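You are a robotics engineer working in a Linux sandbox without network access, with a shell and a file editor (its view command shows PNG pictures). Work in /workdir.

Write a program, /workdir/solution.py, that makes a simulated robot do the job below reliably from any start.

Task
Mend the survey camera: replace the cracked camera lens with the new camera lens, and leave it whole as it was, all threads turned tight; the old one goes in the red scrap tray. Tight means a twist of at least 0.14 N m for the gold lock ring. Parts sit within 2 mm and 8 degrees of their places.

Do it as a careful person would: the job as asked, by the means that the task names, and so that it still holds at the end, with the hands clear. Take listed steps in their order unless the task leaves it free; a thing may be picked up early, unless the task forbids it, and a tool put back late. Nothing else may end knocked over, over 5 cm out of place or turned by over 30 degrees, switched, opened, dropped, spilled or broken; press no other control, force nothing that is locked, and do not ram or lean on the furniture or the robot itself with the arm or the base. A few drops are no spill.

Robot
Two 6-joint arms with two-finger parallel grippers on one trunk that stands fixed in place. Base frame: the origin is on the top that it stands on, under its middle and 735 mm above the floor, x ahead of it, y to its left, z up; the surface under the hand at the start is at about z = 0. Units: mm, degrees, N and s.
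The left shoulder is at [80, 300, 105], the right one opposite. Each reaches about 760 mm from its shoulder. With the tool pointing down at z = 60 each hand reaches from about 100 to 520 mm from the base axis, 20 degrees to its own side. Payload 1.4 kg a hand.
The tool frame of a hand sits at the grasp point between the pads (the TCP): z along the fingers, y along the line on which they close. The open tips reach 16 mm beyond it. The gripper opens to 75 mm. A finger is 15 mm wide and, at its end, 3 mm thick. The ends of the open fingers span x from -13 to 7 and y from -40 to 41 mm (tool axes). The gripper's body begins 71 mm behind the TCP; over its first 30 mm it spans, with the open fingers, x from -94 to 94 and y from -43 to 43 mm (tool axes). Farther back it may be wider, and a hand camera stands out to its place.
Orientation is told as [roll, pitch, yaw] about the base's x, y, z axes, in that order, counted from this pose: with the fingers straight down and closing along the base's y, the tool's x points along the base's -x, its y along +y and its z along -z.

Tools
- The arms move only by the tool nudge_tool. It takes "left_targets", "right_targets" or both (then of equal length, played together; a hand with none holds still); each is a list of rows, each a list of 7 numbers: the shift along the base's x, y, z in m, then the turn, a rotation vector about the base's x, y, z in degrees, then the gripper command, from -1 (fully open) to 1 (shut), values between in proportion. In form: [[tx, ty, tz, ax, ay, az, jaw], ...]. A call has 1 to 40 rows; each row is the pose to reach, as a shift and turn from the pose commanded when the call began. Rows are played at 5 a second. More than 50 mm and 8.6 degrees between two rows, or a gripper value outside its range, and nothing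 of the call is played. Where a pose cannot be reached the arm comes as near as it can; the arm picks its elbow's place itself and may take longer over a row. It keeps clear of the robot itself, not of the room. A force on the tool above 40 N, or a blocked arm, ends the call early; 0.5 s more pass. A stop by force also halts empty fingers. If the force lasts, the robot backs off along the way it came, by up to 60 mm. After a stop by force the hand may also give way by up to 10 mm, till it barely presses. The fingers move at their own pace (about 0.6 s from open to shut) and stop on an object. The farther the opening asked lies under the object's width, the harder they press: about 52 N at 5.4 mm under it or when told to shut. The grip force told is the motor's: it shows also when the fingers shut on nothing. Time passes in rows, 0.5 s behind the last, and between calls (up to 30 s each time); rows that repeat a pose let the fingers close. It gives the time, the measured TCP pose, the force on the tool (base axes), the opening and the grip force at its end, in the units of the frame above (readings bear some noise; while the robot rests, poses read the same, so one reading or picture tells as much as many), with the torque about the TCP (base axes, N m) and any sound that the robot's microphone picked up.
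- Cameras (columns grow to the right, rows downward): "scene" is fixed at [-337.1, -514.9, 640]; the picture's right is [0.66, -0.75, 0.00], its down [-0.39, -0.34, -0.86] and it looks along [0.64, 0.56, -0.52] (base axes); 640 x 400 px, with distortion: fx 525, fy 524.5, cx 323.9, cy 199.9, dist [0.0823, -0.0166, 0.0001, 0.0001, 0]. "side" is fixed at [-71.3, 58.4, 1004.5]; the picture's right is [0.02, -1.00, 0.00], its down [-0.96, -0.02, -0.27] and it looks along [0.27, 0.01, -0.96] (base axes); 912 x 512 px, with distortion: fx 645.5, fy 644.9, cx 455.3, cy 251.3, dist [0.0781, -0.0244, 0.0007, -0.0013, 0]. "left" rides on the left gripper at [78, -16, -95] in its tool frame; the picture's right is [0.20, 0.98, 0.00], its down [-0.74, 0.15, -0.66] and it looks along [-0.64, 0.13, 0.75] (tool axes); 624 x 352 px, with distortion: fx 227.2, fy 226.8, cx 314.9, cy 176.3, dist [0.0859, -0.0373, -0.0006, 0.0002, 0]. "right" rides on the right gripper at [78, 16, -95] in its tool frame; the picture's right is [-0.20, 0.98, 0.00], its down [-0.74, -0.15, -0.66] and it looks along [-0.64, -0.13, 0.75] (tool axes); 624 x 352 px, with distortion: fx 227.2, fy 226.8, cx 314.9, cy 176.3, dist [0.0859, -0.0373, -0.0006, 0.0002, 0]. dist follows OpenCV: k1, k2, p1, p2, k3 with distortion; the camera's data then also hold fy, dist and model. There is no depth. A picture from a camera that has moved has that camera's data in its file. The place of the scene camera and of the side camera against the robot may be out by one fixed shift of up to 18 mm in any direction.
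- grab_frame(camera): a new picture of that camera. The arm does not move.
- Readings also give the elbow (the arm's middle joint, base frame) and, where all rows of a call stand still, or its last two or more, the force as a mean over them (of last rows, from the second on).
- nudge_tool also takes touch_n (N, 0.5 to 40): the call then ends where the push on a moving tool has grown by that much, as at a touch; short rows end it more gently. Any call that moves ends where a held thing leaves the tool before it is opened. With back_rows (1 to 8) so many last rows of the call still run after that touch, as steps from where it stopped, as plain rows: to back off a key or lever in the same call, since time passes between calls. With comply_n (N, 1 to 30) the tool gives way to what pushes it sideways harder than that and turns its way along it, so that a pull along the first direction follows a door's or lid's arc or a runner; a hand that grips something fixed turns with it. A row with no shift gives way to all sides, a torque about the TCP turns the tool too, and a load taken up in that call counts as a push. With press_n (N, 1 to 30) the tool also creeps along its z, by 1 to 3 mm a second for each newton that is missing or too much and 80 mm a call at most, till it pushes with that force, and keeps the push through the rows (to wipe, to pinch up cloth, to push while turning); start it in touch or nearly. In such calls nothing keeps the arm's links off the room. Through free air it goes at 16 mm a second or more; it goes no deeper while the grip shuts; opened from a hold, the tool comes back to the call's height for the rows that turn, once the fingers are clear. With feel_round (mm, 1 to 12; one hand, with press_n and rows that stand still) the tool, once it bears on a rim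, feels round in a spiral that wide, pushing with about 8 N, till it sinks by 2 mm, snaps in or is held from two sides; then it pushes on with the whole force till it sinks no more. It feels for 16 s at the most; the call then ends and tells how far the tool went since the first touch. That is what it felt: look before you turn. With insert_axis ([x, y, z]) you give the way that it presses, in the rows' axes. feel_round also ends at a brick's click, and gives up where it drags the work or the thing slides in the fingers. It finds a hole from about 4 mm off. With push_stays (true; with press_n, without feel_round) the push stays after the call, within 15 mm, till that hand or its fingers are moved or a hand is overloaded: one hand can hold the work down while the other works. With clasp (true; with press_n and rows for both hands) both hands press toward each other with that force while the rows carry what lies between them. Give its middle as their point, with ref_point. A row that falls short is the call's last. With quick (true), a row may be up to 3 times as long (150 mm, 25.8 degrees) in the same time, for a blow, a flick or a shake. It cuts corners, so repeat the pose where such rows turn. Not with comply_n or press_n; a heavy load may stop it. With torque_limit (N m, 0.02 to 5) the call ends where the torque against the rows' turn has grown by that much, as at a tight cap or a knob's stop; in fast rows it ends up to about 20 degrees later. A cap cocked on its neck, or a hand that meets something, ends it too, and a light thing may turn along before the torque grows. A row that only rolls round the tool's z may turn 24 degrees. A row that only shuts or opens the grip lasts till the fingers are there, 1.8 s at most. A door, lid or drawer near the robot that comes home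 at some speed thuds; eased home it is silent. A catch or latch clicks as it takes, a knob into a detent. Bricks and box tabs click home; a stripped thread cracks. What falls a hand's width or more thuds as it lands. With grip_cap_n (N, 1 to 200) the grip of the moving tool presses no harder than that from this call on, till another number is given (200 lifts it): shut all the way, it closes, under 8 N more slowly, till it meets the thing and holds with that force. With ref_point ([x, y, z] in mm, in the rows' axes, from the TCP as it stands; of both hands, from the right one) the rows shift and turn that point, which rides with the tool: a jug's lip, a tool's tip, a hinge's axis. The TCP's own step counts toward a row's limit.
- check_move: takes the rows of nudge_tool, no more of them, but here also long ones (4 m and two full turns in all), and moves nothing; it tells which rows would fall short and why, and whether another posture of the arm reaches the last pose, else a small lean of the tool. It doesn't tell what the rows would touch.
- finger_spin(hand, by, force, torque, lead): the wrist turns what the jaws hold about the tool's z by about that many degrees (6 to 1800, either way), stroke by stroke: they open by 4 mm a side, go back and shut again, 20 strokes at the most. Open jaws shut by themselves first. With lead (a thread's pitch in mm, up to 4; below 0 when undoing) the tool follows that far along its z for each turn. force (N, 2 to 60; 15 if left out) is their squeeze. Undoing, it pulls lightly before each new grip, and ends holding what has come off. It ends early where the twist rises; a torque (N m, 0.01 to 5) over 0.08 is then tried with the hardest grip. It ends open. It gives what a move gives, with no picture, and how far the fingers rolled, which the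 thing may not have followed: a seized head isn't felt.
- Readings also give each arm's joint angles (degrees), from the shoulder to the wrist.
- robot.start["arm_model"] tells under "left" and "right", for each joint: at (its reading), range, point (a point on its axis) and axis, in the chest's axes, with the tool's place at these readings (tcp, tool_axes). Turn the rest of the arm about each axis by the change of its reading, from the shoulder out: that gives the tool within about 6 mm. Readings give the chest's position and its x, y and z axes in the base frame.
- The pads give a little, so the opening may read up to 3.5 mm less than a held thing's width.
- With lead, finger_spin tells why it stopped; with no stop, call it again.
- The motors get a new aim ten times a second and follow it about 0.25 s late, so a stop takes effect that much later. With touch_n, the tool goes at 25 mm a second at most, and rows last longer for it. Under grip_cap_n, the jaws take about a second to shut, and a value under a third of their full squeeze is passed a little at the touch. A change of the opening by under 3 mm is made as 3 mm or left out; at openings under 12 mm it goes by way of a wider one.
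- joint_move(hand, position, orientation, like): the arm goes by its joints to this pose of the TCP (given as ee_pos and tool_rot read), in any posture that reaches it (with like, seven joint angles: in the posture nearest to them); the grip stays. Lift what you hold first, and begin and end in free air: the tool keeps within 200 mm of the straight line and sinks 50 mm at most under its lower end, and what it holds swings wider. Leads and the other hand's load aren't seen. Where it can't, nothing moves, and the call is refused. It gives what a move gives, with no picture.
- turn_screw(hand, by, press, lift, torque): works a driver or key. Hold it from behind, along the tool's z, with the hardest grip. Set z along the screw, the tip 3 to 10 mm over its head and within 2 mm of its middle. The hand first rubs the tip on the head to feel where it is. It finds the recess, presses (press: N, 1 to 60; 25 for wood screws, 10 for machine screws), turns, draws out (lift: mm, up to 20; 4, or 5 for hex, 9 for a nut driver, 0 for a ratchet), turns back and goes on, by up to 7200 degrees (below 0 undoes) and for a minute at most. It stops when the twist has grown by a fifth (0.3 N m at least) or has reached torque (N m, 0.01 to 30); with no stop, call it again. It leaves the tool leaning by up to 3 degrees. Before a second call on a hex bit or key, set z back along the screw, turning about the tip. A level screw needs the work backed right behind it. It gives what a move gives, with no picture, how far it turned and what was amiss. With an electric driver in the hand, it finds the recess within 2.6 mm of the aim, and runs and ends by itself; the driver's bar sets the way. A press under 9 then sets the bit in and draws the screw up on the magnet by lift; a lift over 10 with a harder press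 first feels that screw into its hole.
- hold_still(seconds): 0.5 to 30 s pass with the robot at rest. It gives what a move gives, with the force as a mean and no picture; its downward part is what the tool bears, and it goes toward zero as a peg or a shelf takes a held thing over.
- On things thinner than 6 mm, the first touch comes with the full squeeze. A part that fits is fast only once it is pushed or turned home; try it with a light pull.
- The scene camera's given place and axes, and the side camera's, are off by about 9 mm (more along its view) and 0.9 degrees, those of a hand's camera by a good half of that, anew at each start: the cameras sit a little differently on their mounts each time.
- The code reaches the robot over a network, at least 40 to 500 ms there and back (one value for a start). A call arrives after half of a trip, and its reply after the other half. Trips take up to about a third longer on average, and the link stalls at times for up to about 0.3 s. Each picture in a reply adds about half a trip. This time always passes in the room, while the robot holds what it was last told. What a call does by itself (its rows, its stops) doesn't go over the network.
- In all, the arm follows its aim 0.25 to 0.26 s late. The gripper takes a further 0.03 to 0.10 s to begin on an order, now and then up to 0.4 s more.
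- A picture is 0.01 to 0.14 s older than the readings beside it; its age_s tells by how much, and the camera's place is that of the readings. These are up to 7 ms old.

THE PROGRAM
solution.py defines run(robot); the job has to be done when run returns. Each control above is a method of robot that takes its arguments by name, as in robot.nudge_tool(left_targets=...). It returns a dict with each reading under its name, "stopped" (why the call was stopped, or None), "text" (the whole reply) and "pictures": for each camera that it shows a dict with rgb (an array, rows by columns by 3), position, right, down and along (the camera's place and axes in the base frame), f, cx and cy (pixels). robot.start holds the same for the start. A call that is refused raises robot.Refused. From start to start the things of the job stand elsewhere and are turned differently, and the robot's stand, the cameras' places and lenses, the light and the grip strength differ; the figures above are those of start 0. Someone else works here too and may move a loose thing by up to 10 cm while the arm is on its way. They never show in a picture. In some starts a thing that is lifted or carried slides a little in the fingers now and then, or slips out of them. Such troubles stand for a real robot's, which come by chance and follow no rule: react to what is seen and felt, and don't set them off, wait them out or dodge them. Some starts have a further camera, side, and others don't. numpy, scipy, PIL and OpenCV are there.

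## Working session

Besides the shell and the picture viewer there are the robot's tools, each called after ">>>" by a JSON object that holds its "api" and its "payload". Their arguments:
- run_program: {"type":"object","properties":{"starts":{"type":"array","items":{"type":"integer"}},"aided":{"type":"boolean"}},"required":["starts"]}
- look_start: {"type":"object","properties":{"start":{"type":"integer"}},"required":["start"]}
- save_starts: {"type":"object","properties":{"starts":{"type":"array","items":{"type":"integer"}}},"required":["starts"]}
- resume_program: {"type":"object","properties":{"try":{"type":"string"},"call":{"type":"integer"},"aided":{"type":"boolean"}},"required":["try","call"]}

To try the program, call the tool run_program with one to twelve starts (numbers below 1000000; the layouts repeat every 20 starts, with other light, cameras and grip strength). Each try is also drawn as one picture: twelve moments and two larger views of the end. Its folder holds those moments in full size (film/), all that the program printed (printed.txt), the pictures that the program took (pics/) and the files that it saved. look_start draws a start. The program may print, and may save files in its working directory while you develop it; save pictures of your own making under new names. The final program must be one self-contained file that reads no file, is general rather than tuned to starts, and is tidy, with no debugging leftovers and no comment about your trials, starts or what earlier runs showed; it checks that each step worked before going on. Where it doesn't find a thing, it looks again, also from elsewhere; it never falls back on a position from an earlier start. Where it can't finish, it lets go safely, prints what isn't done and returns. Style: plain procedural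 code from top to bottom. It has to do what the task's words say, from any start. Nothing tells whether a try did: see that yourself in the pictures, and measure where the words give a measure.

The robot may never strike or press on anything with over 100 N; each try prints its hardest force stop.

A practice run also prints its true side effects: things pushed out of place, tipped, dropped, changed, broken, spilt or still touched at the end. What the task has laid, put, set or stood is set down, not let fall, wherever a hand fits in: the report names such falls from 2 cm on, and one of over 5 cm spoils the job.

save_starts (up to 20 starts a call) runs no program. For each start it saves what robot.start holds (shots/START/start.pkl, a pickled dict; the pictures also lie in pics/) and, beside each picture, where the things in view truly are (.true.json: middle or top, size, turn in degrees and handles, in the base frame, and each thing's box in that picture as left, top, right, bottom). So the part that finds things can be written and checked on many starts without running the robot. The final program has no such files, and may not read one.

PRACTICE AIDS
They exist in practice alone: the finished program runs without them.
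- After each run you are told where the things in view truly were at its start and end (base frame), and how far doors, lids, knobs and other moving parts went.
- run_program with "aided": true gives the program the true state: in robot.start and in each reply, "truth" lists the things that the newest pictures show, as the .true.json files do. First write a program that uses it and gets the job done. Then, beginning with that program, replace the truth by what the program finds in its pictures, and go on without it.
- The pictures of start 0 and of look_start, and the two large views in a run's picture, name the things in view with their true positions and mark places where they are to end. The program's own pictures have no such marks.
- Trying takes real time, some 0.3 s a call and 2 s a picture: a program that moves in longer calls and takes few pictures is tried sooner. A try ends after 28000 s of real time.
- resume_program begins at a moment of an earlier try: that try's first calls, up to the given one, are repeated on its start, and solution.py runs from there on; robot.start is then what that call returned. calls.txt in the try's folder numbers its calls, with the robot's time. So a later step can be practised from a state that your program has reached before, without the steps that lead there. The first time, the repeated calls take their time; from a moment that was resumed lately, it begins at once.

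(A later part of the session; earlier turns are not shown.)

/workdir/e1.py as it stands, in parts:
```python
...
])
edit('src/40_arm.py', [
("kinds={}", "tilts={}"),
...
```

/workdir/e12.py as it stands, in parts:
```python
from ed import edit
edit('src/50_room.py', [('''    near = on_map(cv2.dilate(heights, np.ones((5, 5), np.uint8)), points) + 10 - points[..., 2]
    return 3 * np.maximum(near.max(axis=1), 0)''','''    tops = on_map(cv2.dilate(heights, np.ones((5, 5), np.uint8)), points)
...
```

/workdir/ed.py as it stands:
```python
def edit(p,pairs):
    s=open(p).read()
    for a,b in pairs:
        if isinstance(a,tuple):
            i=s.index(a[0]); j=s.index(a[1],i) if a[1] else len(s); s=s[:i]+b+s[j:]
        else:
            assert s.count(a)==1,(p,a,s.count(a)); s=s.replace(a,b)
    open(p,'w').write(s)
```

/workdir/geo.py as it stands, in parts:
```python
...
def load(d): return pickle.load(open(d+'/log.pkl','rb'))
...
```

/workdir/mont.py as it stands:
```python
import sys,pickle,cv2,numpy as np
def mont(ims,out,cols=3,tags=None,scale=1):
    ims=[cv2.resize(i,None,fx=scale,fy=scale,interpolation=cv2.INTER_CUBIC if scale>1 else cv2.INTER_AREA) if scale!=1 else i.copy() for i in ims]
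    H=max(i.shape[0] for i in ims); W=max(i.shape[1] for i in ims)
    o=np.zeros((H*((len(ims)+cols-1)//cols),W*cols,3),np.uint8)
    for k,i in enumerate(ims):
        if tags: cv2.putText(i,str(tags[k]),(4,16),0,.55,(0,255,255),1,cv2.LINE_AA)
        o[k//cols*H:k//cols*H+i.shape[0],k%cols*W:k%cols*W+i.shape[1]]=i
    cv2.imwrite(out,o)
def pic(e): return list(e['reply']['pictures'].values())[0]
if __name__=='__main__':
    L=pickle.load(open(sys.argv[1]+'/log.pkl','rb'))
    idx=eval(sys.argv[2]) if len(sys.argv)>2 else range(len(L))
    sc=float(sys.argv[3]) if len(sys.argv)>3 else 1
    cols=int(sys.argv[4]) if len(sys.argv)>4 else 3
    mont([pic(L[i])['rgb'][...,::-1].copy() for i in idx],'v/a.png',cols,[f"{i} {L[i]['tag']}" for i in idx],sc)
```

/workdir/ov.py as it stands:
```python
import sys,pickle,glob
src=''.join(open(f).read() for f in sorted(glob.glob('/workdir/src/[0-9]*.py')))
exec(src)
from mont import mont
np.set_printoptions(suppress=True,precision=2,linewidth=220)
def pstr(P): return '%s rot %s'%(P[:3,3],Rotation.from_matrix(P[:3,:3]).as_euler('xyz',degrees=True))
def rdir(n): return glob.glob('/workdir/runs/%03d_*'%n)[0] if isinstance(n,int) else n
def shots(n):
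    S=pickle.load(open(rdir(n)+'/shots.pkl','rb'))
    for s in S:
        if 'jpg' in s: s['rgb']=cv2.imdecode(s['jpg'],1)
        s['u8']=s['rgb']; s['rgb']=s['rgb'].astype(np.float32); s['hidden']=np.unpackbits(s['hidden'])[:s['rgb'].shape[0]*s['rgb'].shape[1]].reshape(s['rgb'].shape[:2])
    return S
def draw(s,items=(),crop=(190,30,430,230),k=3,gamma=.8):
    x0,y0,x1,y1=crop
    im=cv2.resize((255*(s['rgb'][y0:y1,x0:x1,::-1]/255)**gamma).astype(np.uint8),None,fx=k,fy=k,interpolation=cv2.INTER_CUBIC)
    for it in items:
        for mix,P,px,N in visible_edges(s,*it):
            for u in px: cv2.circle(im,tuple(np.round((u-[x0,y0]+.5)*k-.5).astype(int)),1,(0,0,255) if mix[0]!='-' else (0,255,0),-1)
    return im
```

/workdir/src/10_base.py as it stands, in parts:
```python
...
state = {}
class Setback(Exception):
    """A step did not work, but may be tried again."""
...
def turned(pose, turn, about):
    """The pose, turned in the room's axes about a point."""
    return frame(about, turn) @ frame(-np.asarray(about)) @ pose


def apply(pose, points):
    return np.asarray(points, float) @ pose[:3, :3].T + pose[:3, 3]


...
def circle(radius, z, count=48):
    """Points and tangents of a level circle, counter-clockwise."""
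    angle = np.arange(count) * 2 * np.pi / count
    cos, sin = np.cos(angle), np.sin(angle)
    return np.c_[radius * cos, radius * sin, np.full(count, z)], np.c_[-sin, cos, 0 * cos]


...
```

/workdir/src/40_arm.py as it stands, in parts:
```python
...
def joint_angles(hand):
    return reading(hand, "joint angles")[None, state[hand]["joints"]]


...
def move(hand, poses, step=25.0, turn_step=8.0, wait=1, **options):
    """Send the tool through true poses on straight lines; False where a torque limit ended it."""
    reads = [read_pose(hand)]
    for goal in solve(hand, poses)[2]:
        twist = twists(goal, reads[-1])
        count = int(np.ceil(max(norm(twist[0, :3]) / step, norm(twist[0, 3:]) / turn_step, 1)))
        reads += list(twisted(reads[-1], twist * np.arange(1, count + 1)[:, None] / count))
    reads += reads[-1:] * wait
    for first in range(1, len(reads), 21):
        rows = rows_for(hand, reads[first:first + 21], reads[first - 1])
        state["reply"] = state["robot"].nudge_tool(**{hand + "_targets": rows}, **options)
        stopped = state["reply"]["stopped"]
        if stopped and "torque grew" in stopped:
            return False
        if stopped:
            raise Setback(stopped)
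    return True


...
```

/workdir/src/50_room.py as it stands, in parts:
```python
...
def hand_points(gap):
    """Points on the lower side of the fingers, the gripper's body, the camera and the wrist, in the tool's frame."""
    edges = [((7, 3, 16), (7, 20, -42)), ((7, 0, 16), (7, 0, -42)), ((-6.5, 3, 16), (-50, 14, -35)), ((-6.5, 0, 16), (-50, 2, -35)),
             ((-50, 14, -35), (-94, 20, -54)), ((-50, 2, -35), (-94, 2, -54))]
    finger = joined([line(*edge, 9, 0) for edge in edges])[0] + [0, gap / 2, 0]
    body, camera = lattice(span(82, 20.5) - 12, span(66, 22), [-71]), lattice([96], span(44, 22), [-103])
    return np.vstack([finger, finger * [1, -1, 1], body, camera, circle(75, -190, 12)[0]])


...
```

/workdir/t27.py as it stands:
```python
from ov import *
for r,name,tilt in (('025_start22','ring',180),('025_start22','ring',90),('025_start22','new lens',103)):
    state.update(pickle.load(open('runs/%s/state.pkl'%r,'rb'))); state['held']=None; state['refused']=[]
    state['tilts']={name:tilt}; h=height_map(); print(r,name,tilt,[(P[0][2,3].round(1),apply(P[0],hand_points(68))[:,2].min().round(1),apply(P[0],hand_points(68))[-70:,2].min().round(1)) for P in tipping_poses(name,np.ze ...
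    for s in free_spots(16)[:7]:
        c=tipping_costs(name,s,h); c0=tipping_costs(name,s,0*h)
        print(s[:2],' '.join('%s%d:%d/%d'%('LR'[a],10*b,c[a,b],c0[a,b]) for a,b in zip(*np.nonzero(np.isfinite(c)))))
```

```bash
cd /workdir && grep -n "EXC" runs/028_start24/log.txt | cut -c1-210; n=$(grep -n "the arm" runs/028_start24/log.txt | head -1 | cut -d: -f1); sed -n "$((n-16)),$((n+22))p" runs/028_start24/log.txt | cut -c1-185
```

```text
206: 131     EXC refit Setback('the new lens is not where it was') share 0.24
312: 197     EXC take Setback('stopped in row 2 (left hand): the arm was blocked (forearm on something outside); the commanded pose is now the measured one')
367: 223     EXC take Setback('stopped in row 2 (left hand): the arm was blocked (forearm on something outside); the commanded pose is now the measured one')
426: 251     EXC take Setback('stopped in row 2 (left hand): the arm was blocked (forearm on something outside); the commanded pose is now the measured one')
487: 280     EXC take Setback('stopped in row 2 (left hand): the arm was blocked (forearm on something outside); the commanded pose is now the measured one')
548: 309     EXC take Setback('the fingers missed the new lens')
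 189       .move 1 <[219.9 175.7  32.9] y-79.7 t35.0> miss [-0.1  0.3  2.2  0.1  0.1  0. ] F [-1.1  0.   3.1] gap 56.7
 190     !! nudge_tool the left forearm leant on something, up to 15 N
 190       .move 1 <[219.9 175.7  31.1] y-79.7 t35.0> miss [-0.2 -0.   3.3  0.2  0.3 -0. ] F [-3.1  3.8  6.3] gap 56.7
 191     !! nudge_tool the left forearm leant on something, up to 17 N
 191       .move 1 <[219.9 175.7  30.4] y-79.7 t35.0> miss [-0.9 -0.1  0.4 -0.1  0.  -0.2] F [-1.6  1.3  7.2] gap 56.7
 192     !! nudge_tool the left forearm leant on something, up to 22 N
 192       .move 1 <[219.9 175.7  27.5] y-79.7 t35.0> miss [-0.6  0.6  2.1  0.3  0.3 -0.1] F [-4.5  1.5  8.5] gap 56.7
 193     !! nudge_tool the left forearm leant on something, up to 25 N
 193       .move 1 <[219.9 175.7  27.5] y-79.7 t35.0> miss [-0.9  1.   0.7  0.4  0.4 -0.1] F [-5.   3.3  8.7] gap 56.7
 193     slide left <[219.9 175.7  27.5] y-79.7 t35.0> 4 12 -> True
 194     look 44 left sure <[219.3 175.5  32. ] y-79.8 t34.8> jump (3.92, 0.78) F [-5.   3.3  8.7] gap 56.7 gold[330, 0, 79] y-90 t0 crack[330, 0, 83] y-90 t0 new[220, 175, 18] y-160 t1
 194     refit new lens shot 3 0 -> <[219.1 180.    0. ] y-80.0 t0.0> share 0.72
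 195     !! nudge_tool the left forearm leant on something, up to 32 N | hardest press of base, trunk or arm so far: 32 N
 195       .move 1 <[219.8 175.7  27.5] y-80.0 t35.0> miss [-1.   0.5  4.  -0.   0.1  0.1] F [-4.6  3.3 11.9] gap 56.7
 196     !! nudge_tool the left forearm leant on something, up to 36 N | hardest press of base, trunk or arm so far: 36 N
 196       .move 1 <[219.8 175.7  27.5] y-80.0 t35.0> miss [-1.   0.6  2.8  0.1 -0.   0. ] F [-6.7  6.5 14.6] gap 56.7
 197     !! nudge_tool the left forearm leant on something, up to 44 N | hardest press of base, trunk or arm so far: 44 N | stopped in row 2 (left hand): the arm was blocked (forearm on
 197       .move 1 <[219.8 175.7  27.5] y-80.0 t35.0> miss [-0.4 -0.6  7.9 -0.4 -0.3 -0.1] F [-1.3  0.9  6.8] gap 56.7
 197     EXC take Setback('stopped in row 2 (left hand): the arm was blocked (forearm on something outside); the commanded pose is now the measured one')
 197   recover
 198     !! nudge_tool the left forearm leant on something, up to 15 N | hardest press of base, trunk or arm so far: 44 N
 198       .move 1 <[219.4 175.2  35.4] y-80.0 t34.6> miss [-0.  -0.6  1.  -0.2 -0.1 -0.2] F [ 0.1 -0.1  1.3] gap 74.7
 199     !! nudge_tool the left forearm leant on something, up to 5 N | hardest press of base, trunk or arm so far: 44 N
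 199       .move 1 <[219.4 174.6  43.4] y-80.2 t34.4> miss [-0.1  0.8 -6.7  0.2  0.1  0. ] F [-2.2  1.9  0.6] gap 74.7
 200     !! nudge_tool hardest press of base, trunk or arm so far: 44 N
 200       .move 1 <[219.4 174.6  43.6] y-80.2 t34.4> miss [-0.3  0.3 -2.3  0.4  0.2  0. ] F [ 0.8 -0.7 -2.1] gap 74.7
 201     !! nudge_tool hardest press of base, trunk or arm so far: 44 N
 201       .move 1 <[219.4 174.6  48.3] y-80.2 t34.4> miss [0.1 0.6 0.6 0.2 0.1 0.1] F [-0.3 -0.9 -2.7] gap 74.7
 202     !! nudge_tool hardest press of base, trunk or arm so far: 44 N
 202       .move 1 <[219.4 174.6  55.9] y-80.2 t34.4> miss [ 0.1  0.2  0.3 -0.   0.  -0. ] F [ 0.4  0.1 -2.3] gap 74.7
 202     slide left <[219.4 174.6  56.4] y-80.2 t34.4> 7 20 -> True
 202   find new lens
 204   tipping_grip new lens -> (left, -35, 280)
 204   take new lens (left, -35, 280)
 205     !! nudge_tool hardest press of base, trunk or arm so far: 44 N
 205       .move 2 <[219.8 175.7 140. ] y-77.4 t22.9> miss [-0.6 -2.8  1.5 -0.3  0.5 -0.1] F [-1.4  0.4 -2.5] gap 56.7
 206     look 45 left sure <[218.7 173.5 138.8] y-77.6 t22.7> jump (2.84, 0.94) F [-1.4  0.4 -2.5] gap 56.7 gold[330, 0, 79] y-90 t0 crack[330, 0, 83] y-90 t0 new[220, 175, 18] y-160 t1
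 206     refit new lens shot 12 0 -> <[219.2 179.6   0. ] y-79.4 t0.0> share 0.91
 207     !! nudge_tool hardest press of base, trunk or arm so far: 44 N
```

```bash
cd /workdir && cat > t30.py <<'EOF'
import pickle,glob,numpy as np
L=pickle.load(open('runs/028_start24/calls.pkl','rb'))
for n in (186,188,189,190,196):
    r=L[n-1]['reply']; print(n,r['left_joint angles'],r['left_elbow'],r['left_ee_pos'],r['left_ft_torque'])
print(L[195]['reply']['text'][:1200])
EOF
python3 t30.py; grep -l "leant on" runs/*/log.txt; ls runs/028_start24/film | head -20; sed -n '190,197p' runs/028_start24/calls.txt
```

```text
186 [54.9, 24.1, 0.0, 109.5, 76.6, 101.8, -21.2] [132.9, 196.0, 346.1] [212.1, 170.5, 39.4] [0.04, 0.02, 0.01]
188 [54.9, 24.8, 0.0, 110.6, 75.0, 101.8, -21.2] [135.1, 192.9, 344.9] [211.2, 171.2, 31.7] [0.04, 0.02, 0.03]
189 [55.0, 25.1, 0.0, 110.6, 74.7, 101.8, -21.2] [136.1, 192.2, 343.9] [211.1, 171.1, 29.9] [0.08, 0.05, -0.02]
190 [55.0, 25.3, 0.0, 110.6, 74.6, 101.8, -21.2] [136.0, 191.2, 344.0] [211.0, 170.8, 29.2] [0.09, 0.11, 0.0]
196 [55.1, 26.3, 0.0, 111.6, 73.2, 102.0, -21.2] [137.9, 188.2, 342.0] [209.7, 172.7, 21.4] [0.3, 0.26, 0.02]
clock: 268.5
left_ee_pos: [209.7, 172.7, 21.4]
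left_tool_rot: [-1.4, 33.1, -80.0]
left_ft_force: [-6.7, 6.5, 14.6]
left_ft_torque: [0.3, 0.26, 0.02]
left_finger_gap: 56.7
left_finger_force: 0.0
left_joint angles: [55.1, 26.3, 0.0, 111.6, 73.2, 102.0, -21.2]
left_elbow: [137.9, 188.2, 342.0]
right_ee_pos: [249.1, -416.3, 138.1]
right_tool_rot: [3.6, -5.6, -34.9]
right_ft_force: [-0.4, -0.6, -0.8]
right_ft_torque: [-0.02, 0.01, 0.0]
right_finger_gap: 75.0
right_finger_force: 0.0
right_joint angles: [-34.4, -6.5, 0.0, 107.1, 73.8, 86.5, 0.6]
right_elbow: [51.9, -294.8, 367.1]
left joints allow a turn about the tool's z of: [100.0, -140.0]
the left forearm leant on something, up to 36 N
chest position: [-0.0, 0.1, 105.0]
chest axes: [[1.0, 0.0, 0.0004], [0.0, 1.0, 0.0], [-0.0004, 0.0, 1.0]]
hardest press of base, trunk or arm so far: 36 N
runs/028_start24/log.txt
00_0s.png
01_53s.png
02_88s.png
03_143s.png
04_224s.png
05_343s.png
06_475s.png
07_650s.png
08_803s.png
09_990s.png
10_1159s.png
11_1413s.png
190 262.5 s nudge_tool
191 263.6 s nudge_tool
192 264.8 s nudge_tool
193 265.8 s nudge_tool
194 266.0 s grab_frame
195 267.5 s nudge_tool
196 268.5 s nudge_tool
197 269.6 s nudge_tool
```

```bash
cd /workdir && cat > t30.py <<'EOF'
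from ov import *
r='runs/028_start24'; state.update(pickle.load(open(r+'/state.pkl','rb'))); L=pickle.load(open(r+'/calls.pkl','rb'))
def pts(hand,q):
    arm=state[hand]; P=np.eye(4); out=[]
    for ax,p,t in zip(arm['axes'],arm['points'],q-arm['at']):
        a=P[:3,:3]@ax; pp=apply(P,p); out.append(pp); P=turned(P,a*t,pp)
    return np.array(out+[(P@arm['tool'])[:3,3]])
for n in(189,100):
    state['reply']=L[n-1]['reply']; q=joint_angles('left')[0]; print(q); print(pts('left',q).round())
print(state['left']['axes'],state['left']['at'])
EOF
python3 t30.py; python3 -c "
import cv2,numpy as np
a=cv2.imread('/workdir/runs/028_start24/film/05_343s.png'); b=cv2.imread('/workdir/runs/028_start24/film/04_224s.png'); print(a.shape); cv2.imwrite('/workdir/v/a.png',np.hstack([b,a]))"
```

```text
[ 55.   25.1 110.6  74.7 101.8 -21.2]
[[ 60. 300.  64.]
 [ 71. 284. 105.]
 [136. 192. 344.]
 [258.  17. 211.]
 [257.  19. 127.]
 [233.  66. 117.]
 [211. 171.  30.]]
[  8.8  -4.4 128.   54.   88.8 -99.3]
[[ 60. 300.  64.]
 [ 80. 297. 105.]
 [ 60. 300. 368.]
 [294. 264. 283.]
 [336. 257. 210.]
 [299. 262. 173.]
 [317. 301.  42.]]
[[ 0.    0.   -1.  ]
 [ 0.    1.    0.  ]
 [ 0.    1.    0.  ]
 [ 0.    1.    0.  ]
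 [ 1.   -0.    0.01]
 [-0.01  0.01  1.  ]] [ 0.26 24.59 75.75 79.15 89.62  0.68]
(400, 640, 3)
```

View /workdir/v/a.png

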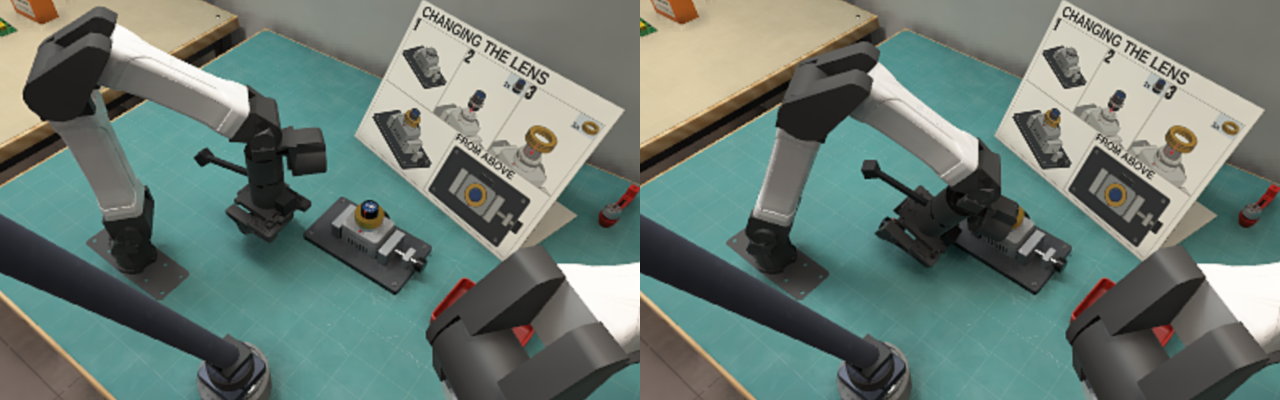

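```bash
cd /workdir && cat > e13.py <<'EOF'
from ed import edit
edit('src/50_room.py', [('''    return np.vstack([finger, finger * [1, -1, 1], body, camera, circle(75, -190, 12)[0]])''','''    wrist = np.vstack([circle(105, -140, 24)[0], circle(75, -140, 16)[0]]) + [-43, 0, 0]
    return np.vstack([finger, finger * [1, -1, 1], body, camera, wrist])''')])
edit('src/40_arm.py', [('''        if stopped:
            raise Setback(stopped)
''','''        if stopped and "held thing" in stopped:
            raise Setback(stopped)
        if stopped or "leant on" in state["reply"]["text"]:
            state["refused"].append((hand, poses[-1]))
            raise Setback(stopped or "the arm touches something")
''')])
EOF
python3 e13.py; python3 t27.py | head -7; n=$(grep -n "EXC refit" runs/028_start24/log.txt | head -1 | cut -d: -f1); sed -n "$((n-8)),$((n))p" runs/028_start24/log.txt | cut -c1-205;  grep -h -B3 "EXC refit" runs/028_start20/log.txt | grep -v "\.move" | cut -c1-205; sed -n '540,548p' runs/028_start24/log.txt | cut -c1-205
```

```text
025_start22 ring 180 [(np.float64(20.0), np.float64(3.2), np.float64(49.8)), (np.float64(32.7), np.float64(16.8), np.float64(28.2))]
[220. -80.] L20:196/18 L210:258/14 R120:82/12 R130:57/10 R330:108/12 R340:106/11
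[240. 100.] L10:102/10 L20:120/6 L30:126/13 L230:111/10 L240:47/5 L250:51/9 L260:54/13
[320. 220.] L40:11/11 L50:7/7 L60:11/11 L260:125/12 L270:166/5 L280:194/9 L290:191/13
[320. 320.] L60:11/11 L70:7/7 L80:9/9 L280:15/15 L290:4/4 L300:7/7 L310:11/11
[300. 420.] L80:13/13 L90:9/9 L100:5/5 L310:4/4 L320:7/7 L330:11/11
[ 320. -400.] R50:97/12 R60:96/11 R260:47/11 R270:48/12
 126         .move 1 <[219.8 180.   24.9] y-80.1 t1.2> miss [ 0.4 -0.8  1.3 -0.2 -0.2 -0.3] F [ 0.5 -0.3  0.7] gap 37.5
 127         .move 1 <[219.8 180.   23.7] y-80.1 t1.2> miss [0.2 0.3 0.6 0.2 0.2 0. ] F [-0.6  0.4  3.5] gap 37.5
 128         .move 1 <[219.8 180.   21.8] y-80.1 t1.2> miss [-0.1  0.7  2.   0.1  0.   0. ] F [ 1.1 -1.9 14.6] gap 37.5
 128       slide left <[219.8 180.   19.3] y-80.1 t1.2> 2.50 5 -> False
 128      -> -1.51
 129       .move 1 <[219.7 180.8  25.8] y-80.0 t1.1> miss [-0.3  0.7 -3.7  0.  -0.1  0.1] F [ 0.   0.  -0.1] gap 57.4
 130       .move 1 <[219.4 181.5  44. ] y-79.9 t1.1> miss [ 1.8 -3.1 -0.5 -0.3 -0.3 -0.3] F [ 0.   0.  -1.4] gap 57.4
 131     look 31 left sure <[222.  179.4  43.9] y-80.0 t1.4> jump (1.36, 0.20) F [ 0.   0.  -1.4] gap 57.4 gold[330, 0, 79] y-90 t0 crack[330, 0, 83] y-90 t0 new[234, 177, 18] y-171 t101
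 131     EXC refit Setback('the new lens is not where it was') share 0.24
  32     mark_yaw shot <[150.9  24.8   0. ] y-82.0 t0.0> -> (277.23, 91.91)
  34     look 10 right sure <[152.3  22.6  74.9] y110.1 t0.7> jump (2.41, 0.12) F [-0.4 -0.1  1.3] gap 50.0 gold[230, 100, 79] y-90 t0 crack[230, 100, 83] y-90 t0 new[107, 68, 20] y-2 t0
  34     EXC refit Setback('the new lens is not where it was') share 0.03
--
 506     refit ring shot 12 0 -> <[-19.1  73.8   0. ] y-0.0 t0.0> share 0.59
 508     look 81 right sure <[-14.8  71.2  56.2] y130.3 t7.2> jump (1.35, 0.32) F [ 0.2 -0.5  1.4] gap 67.5 gold[-20, 73, 7] y160 t180 crack[230, 100, 83] y-90 t0 new[318, 378, 20] y-79 t0
 508     EXC refit Setback('the ring is not where it was') share 0.07
--
 531     refit ring shot 12 0 -> <[-19.1  73.9   0. ] y-0.0 t0.0> share 0.62
 533     look 85 right sure <[-14.2  69.5  53.8] y130.2 t7.4> jump (2.14, 0.10) F [0.7 0.5 1.1] gap 67.5 gold[-20, 73, 7] y160 t180 crack[230, 100, 83] y-90 t0 new[318, 378, 20] y-79 t0
 533     EXC refit Setback('the ring is not where it was') share 0.00
 306     !! nudge_tool the left forearm leant on something, up to 39 N | hardest press of base, trunk or arm so far: 44 N
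 306       .move 1 <[219.8 175.7  27.5] y-79.8 t35.0> miss [-1.  -1.2  1.7  0.2  0.  -0.3] F [-6.6  6.1 16.6] gap 56.7
 307     !! nudge_tool the left forearm leant on something, up to 37 N | hardest press of base, trunk or arm so far: 44 N
 307       .move 1 <[219.8 175.7  27.5] y-79.8 t35.0> miss [  3.8 -10.2  -9.8  -2.5  -1.7  -0.7] F [-9.2  1.2 15.1] gap 57.0
 308     !! nudge_tool the left forearm leant on something, up to 33 N | hardest press of base, trunk or arm so far: 44 N
 308       .move 1 <[223.6 165.5  17.7] y-80.4 t32.3> miss [-4.6 -0.  -0.2  0.2  1.5  0.6] F [-7.6 -9.2 19.9] gap 29.1
 309     !! nudge_tool the left forearm leant on something, up to 18 N | hardest press of base, trunk or arm so far: 44 N
 309       .move 1 <[219.  165.5  17.5] y-79.8 t32.7> miss [0. 0. 0. 0. 0. 0.] F [ -6.6 -10.2  18.3] gap 29.1
 309     EXC take Setback('the fingers missed the new lens')
```

```bash
cd /workdir; ls; cat mk.sh; wc -l src/*.py; cat src/10_base.py src/20_cam.py
```

```text
an.py
e1.py
e10.py
e11.py
e12.py
e13.py
e2.py
e3.py
e4.py
e5.py
e6.py
e7.py
e8.py
e9.py
ed.py
edg.py
exlib.py
fingba.py
fixba.py
geo.py
gp.py
grid.py
kin.py
lay.py
mk.sh
mont.py
ms003.pkl
old
ov.py
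par.py
pics
runs
shots
solution.py
src
start0
t1.py
t10.py
t11.py
t12.py
t13.py
t14.py
t15.py
t16.py
t17.py
t18.py
t19.py
t2.py
t20.py
t21.py
t22.py
t23.py
t24.py
t25.py
t26.py
t27.py
t28.py
t29.py
t3.py
t30.py
t4.py
t5.py
t6.py
t7.py
t8.py
t9.py
v
#!/bin/bash
cd /workdir; cat src/[0-9]*.py src/dev.py src/${1:-exp}.py > solution.py; python3 -c "import ast;ast.parse(open('solution.py').read())"
  147 src/10_base.py
  166 src/20_cam.py
  250 src/30_fit.py
  251 src/40_arm.py
  364 src/50_room.py
  549 src/60_job.py
   85 src/dev.py
   59 src/drop.py
    1 src/exp.py
   16 src/probe.py
 1888 total
from itertools import product

import cv2
import numpy as np
from numpy.linalg import inv, norm
from scipy.optimize import least_squares, minimize
from scipy.spatial.transform import Rotation

HANDS = ("left", "right")
DOWN = np.diag([-1.0, 1.0, -1.0, 1.0])
FULL_GAP = 75.0
GRID = 50.0
TRAVEL_HEIGHT = 140.0
LEAST_ELBOW = 32.0
YAWS, LEANS = np.arange(0, 360, 10), np.array([0, 8, 16, 24])

LENS_TOP, LENS_RADIUS, GLASS_RADIUS, SPIGOT_RADIUS = 38.1, 14.55, 12.45, 15.6
FLANGE_FOOT, FLANGE_TOP, FLANGE_RADIUS = 13.0, 16.65, 19.0
RING_TOP, RING_RADIUS, BORE_FOOT, BORE_RADIUS = 14.2, 24.5, 11.5, 15.4
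COLLAR_TOP, COLLAR_BORE, COLLAR_RADIUS = 78.0, 16.1, 21.0
LENS_SEAT, RING_SEAT, RING_LOOSE = 63.35, 71.85, 74.4
TRAY_FLOOR, TRAY_TOP, PLATE_TOP = 4.0, 30.0, 12.0
THREAD_ANGLE, TIGHT = 1100.0, 0.25

state = {}


class Setback(Exception):
    """A step did not work, but may be tried again."""


class Stuck(Exception):
    """A thing that should lift freely is still held fast."""


class Failed(Exception):
    """A step did not work and could not be put right."""


# ---------------------------------------------------------------- geometry

def frame(place=(0, 0, 0), turn=(0, 0, 0)):
    """4 x 4 pose from a place (mm) and a rotation vector (degrees)."""
    pose = np.eye(4)
    pose[:3, :3] = cv2.Rodrigues(np.radians(np.array(turn, float)))[0]
    pose[:3, 3] = place
    return pose


def turn_of(pose):
    return Rotation.from_matrix(pose[:3, :3]).as_rotvec(degrees=True)


def yaw_of(pose):
    return np.degrees(np.arctan2(-pose[0, 1], pose[1, 1]))


def tilt_of(pose):
    return np.degrees(np.arccos(np.clip(pose[2, 2], -1, 1)))


def wrap(angle):
    return (angle + 180) % 360 - 180


def upright(place, yaw=0.0):
    return frame(place, (0, 0, yaw))


def shifted(pose, shift):
    return frame(shift) @ pose


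def raised(pose, height):
    return shifted(pose, (0, 0, height))


def turned(pose, turn, about):
    """The pose, turned in the room's axes about a point."""
    return frame(about, turn) @ frame(-np.asarray(about)) @ pose


def apply(pose, points):
    return np.asarray(points, float) @ pose[:3, :3].T + pose[:3, 3]


def twists(poses, others):
    """Shift and turn (room axes) that lead from each of the others to each of the poses."""
    poses, others = np.reshape(poses, (-1, 4, 4)), np.reshape(others, (-1, 4, 4))
    turns = Rotation.from_matrix(poses[:, :3, :3] @ others[:, :3, :3].transpose(0, 2, 1))
    return np.c_[poses[:, :3, 3] - others[:, :3, 3], turns.as_rotvec(degrees=True)]


def twisted(poses, changes):
    """The poses, each shifted and turned about its own origin."""
    poses = np.broadcast_to(poses, (len(changes), 4, 4)).copy()
    poses[:, :3, :3] = Rotation.from_rotvec(changes[:, 3:], degrees=True).as_matrix() @ poses[:, :3, :3]
    poses[:, :3, 3] += changes[:, :3]
    return poses


def apart(pose, other):
    """Distance and angle between two poses."""
    twist = twists(pose, other)[0]
    return norm(twist[:3]), norm(twist[3:])


def beside(pose, other):
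    """Level distance between two poses."""
    return norm(pose[:2, 3] - other[:2, 3])


def lattice(*axes):
    return np.stack(np.meshgrid(*axes, indexing="ij"), -1).reshape(-1, len(axes)).astype(float)


def span(half, step):
    return np.arange(-half, half + 1e-6, step)


def circle(radius, z, count=48):
    """Points and tangents of a level circle, counter-clockwise."""
    angle = np.arange(count) * 2 * np.pi / count
    cos, sin = np.cos(angle), np.sin(angle)
    return np.c_[radius * cos, radius * sin, np.full(count, z)], np.c_[-sin, cos, 0 * cos]


def line(start, end, count, inset=0.1):
    """Points and tangents of a straight edge, without its very ends."""
    start, end = np.array(start, float), np.array(end, float)
    along = np.linspace(inset, 1 - inset, count)[:, None]
    return start + along * (end - start), np.tile((end - start) / norm(end - start), (count, 1))


def joined(edges):
    return np.vstack([e[0] for e in edges]), np.vstack([e[1] for e in edges])


def rectangle(half_x, half_y, z, step, inset=0.1, y=0.0):
    corners = [np.array([sx * half_x, y + sy * half_y, z]) for sx, sy in ((1, -1), (1, 1), (-1, 1), (-1, -1))]
    sides = zip(corners, corners[1:] + corners[:1])
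    return joined([line(a, b, max(2, int(norm(b - a) / step)), inset) for a, b in sides])


def drum(radius, low, high):
    return np.vstack([circle(radius, low, 24)[0], circle(radius, high, 24)[0]])


# ---------------------------------------------------------------- pictures

MIXES = {"light": (0.34, 0.33, 0.33), "grey": (1, -0.6, -0.4), "gold": (0.7, 0.3, -1),
         "blue": (-0.5, -0.5, 1), "red": (1, -0.8, -0.2)}


def given_pose(picture):
    pose = frame(picture["position"])
    axes = np.c_[picture["right"], picture["down"], picture["along"]]
    pose[:3, :3] = Rotation.from_matrix(axes).as_matrix()
    return pose


def make_shot(picture, pose):
    """A picture together with its camera's pose and a mask of what the hand hides."""
    rgb = np.asarray(picture["rgb"], np.float32)
    return {"rgb": rgb, "pose": pose, "hidden": np.zeros(rgb.shape[:2], np.uint8),
            "focal": np.array([picture["f"], picture.get("fy", picture["f"])]),
            "centre": np.array([picture["cx"], picture["cy"]]),
            "dist": np.array(picture.get("dist", np.zeros(5)), float)}


def channel(shot, name):
    """One mix of the colours; a leading minus gives its negative, and a tint is the same in light and shade."""
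    if name not in shot:
        image = shot["rgb"] @ np.float32(MIXES[name.lstrip("-").split()[0]]) * (-1 if name[0] == "-" else 1)
        if name.endswith("tint"):
            image *= 100 / (shot["rgb"].mean(axis=2) + 15)
        shot[name] = cv2.GaussianBlur(image, (0, 0), 0.6)
    return shot[name]


def project(shot, points):
    seen = (points - shot["pose"][:3, 3]) @ shot["pose"][:3, :3]
    depth = np.maximum(seen[..., 2], 1.0)
    x, y = seen[..., 0] / depth, seen[..., 1] / depth
    k1, k2, p1, p2, k3 = shot["dist"]
    r2 = np.minimum(x * x + y * y, 2.6)
    gain = 1 + r2 * (k1 + r2 * (k2 + r2 * k3))
    bent = np.stack([x * gain + 2 * p1 * x * y + p2 * (r2 + 2 * x * x),
                     y * gain + 2 * p2 * x * y + p1 * (r2 + 2 * y * y)], -1)
    return np.clip(bent * shot["focal"] + shot["centre"], -9999, 9999)


def rays(shot, pixels):
    """Viewing directions of pixels, in the camera's axes."""
    flat = ((pixels - shot["centre"]) / shot["focal"]).reshape(-1, 1, 2)
    flat = cv2.undistortPointsIter(flat, np.eye(3), shot["dist"], None, None, (cv2.TERM_CRITERIA_COUNT, 20, 0))
    return np.c_[flat.reshape(-1, 2), np.ones(len(flat))]


def on_level(pose, directions, z=0.0):
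    """Where rays from a camera at this pose meet a level plane."""
    ways = directions @ pose[:3, :3].T
    return pose[:2, 3] + ways[:, :2] * ((z - pose[2, 3]) / np.minimum(ways[:, 2], -1e-3))[:, None]


def sample(image, pixels, outside=0.0):
    """The image's values at pixels, given as an array of any shape."""
    flat = pixels.reshape(-1, 2).astype(np.float32)
    table = np.resize(flat, (len(flat) // 1024 + 1, 1024, 2))
    values = cv2.remap(image, table, None, cv2.INTER_LINEAR, borderMode=cv2.BORDER_CONSTANT, borderValue=outside)
    return values.reshape(-1)[:len(flat)].reshape(pixels.shape[:-1])


def covered(shot, solids, grow=2):
    """Mask of what the hand and these convex solids (point sets) hide."""
    mask = shot["hidden"].copy()
    for solid in solids:
        hull = cv2.convexHull(np.round(project(shot, solid)).astype(np.int32))
        cv2.fillConvexPoly(mask, hull, 1)
        cv2.polylines(mask, [hull], True, 1, 2 * grow)
    return mask


# ---------------------------------------------------------------- the mat's grid

def mat_pixels(shot):
    red, green, blue = cv2.split(cv2.GaussianBlur(shot["rgb"], (0, 0), 1.0))
    return (green - red > 0.17 * green) & (blue - red > 0.08 * green) & (blue < 1.35 * green) & (green > 45)


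def bare(shot, points):
    """Whether the picture shows bare mat at each of these points."""
    if "bare" not in shot:
        mat = (mat_pixels(shot) & (shot["hidden"] == 0)).astype(np.uint8)
        shot["bare"] = cv2.morphologyEx(cv2.medianBlur(mat, 5), cv2.MORPH_OPEN, np.ones((5, 5), np.uint8))
    return sample(shot["bare"], project(shot, points)) > 0


def grid_marks(shot):
    """Pixels on thin bright lines of the mat, with their normals and strengths."""
    smooth = cv2.GaussianBlur(np.log(shot["rgb"] @ np.float32([0.5, 0.35, 0.15]) + 10), (0, 0), 1.1)
    gx, gy, xx, yy, xy = (cv2.Sobel(smooth, -1, a, b) / scale
                          for a, b, scale in ((1, 0, 8), (0, 1, 8), (2, 0, 4), (0, 2, 4), (1, 1, 4)))
    root = np.sqrt((xx - yy) ** 2 / 4 + xy ** 2)
    across, along = (xx + yy) / 2 - root, (xx + yy) / 2 + root
    angle = 0.5 * np.arctan2(2 * xy, xx - yy) + np.pi / 2
    crest = -(gx * np.cos(angle) + gy * np.sin(angle)) / np.minimum(across, -1e-9)
    strength = -across - np.abs(along)
    mat = (mat_pixels(shot) & (shot["hidden"] == 0)).astype(np.uint8)
    mat = cv2.erode(mat, np.ones((7, 7), np.uint8), borderValue=0)
    rows, cols = np.nonzero((mat > 0) & (np.abs(crest) < 0.6) & (strength > 0))
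    best = np.argsort(-strength[rows, cols])[:int(np.clip(mat.sum() // 22, 1, 5000))]
    rows, cols = rows[best], cols[best]
    normals = np.c_[np.cos(angle[rows, cols]), np.sin(angle[rows, cols])]
    return np.c_[cols, rows] + normals * crest[rows, cols, None], normals, strength[rows, cols]


def pose_from_grid(shot, pivot):
    """The camera's true pose, read off the mat's grid near the expected one; None if the grid does not tell."""
    guess = shot["pose"]
    pixels, normals, strength = grid_marks(shot)
    if len(pixels) < 300:
        return None
    marks, aside = rays(shot, pixels), rays(shot, pixels + normals)
    spots = on_level(guess, marks)
    way = on_level(guess, rays(shot, pixels + normals[:, ::-1] * [-1, 1])) - spots
    angle = np.arctan2(way[:, 1], way[:, 0])
    keep = (np.abs(np.sin(2 * angle)) < 0.6) & (norm(spots - guess[:2, 3], axis=1) < 2.2 * guess[2, 3] + 40)
    axis = (np.abs(np.cos(angle)) > 0.707).astype(int)[keep]
    if min(np.sum(axis == 0), np.sum(axis == 1)) < 80:
        return None
    marks, aside, index = marks[keep], aside[keep], np.arange(len(axis))
    weight = np.minimum(strength[keep], np.percentile(strength[keep], 85)) ** 1.5
    weight /= weight.sum()

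    def varied(pose, shift, turn):
        return shifted(turned(pose, turn, pivot), shift)

    def phases(x):
        waves = weight * np.exp(2j * np.pi / GRID * on_level(varied(guess, (0, 0, x[3]), x[:3]), marks)[index, axis])
        return np.array([waves[axis == 0].sum(), waves[axis == 1].sum()])

    def disorder(x):
        return -np.abs(phases(x)).sum() + (x[3] / 150) ** 2

    best = None
    for first in [(0, 0, 0, 0)] + [(a, b, c, 0) for a in (-3, 3) for b in (-3, 3) for c in (-3, 3)]:
        simplex = first + np.vstack([np.zeros(4), np.diag([1.2, 1.2, 1.2, 5])])
        found = minimize(disorder, first, method="Nelder-Mead",
                         options={"initial_simplex": simplex, "xatol": 0.05, "fatol": 1e-3})
        if best is None or found.fun < best.fun:
            best = found
        if best.fun < -0.8:
            break
    phase = np.angle(phases(best.x)) * GRID / (2 * np.pi)
    origin = state.get("grid origin", phase)
    pose = varied(guess, (*((origin - phase + GRID / 2) % GRID - GRID / 2), best.x[3]), best.x[:3])
    for scale in (1.5, 0.7, 0.4):
        spots = on_level(pose, marks)[index, axis]
        lines = np.round((spots - origin[axis]) / GRID) * GRID + origin[axis]
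        pixel = np.abs(on_level(pose, aside)[index, axis] - spots) + 1e-6
        near = np.abs(spots - lines) < 4 * scale * pixel
        if min(np.sum(near & (axis == 0)), np.sum(near & (axis == 1))) < 50:
            return None
        found = least_squares(lambda x: ((on_level(varied(pose, x[:3], x[3:]), marks)[index, axis] - lines) / pixel)[near],
                              np.zeros(6), loss="cauchy", f_scale=scale)
        pose = varied(pose, found.x[:3], found.x[3:])
    spread = np.sqrt(np.diag(inv(found.jac.T @ found.jac + 1e-9 * np.eye(6))))
    if weight[near].sum() < 0.5 or spread[:3].max() > 1.0 or norm(turn_of(pose @ inv(guess))) > 12:
        return None
    state["grid origin"] = origin
    return pose
```

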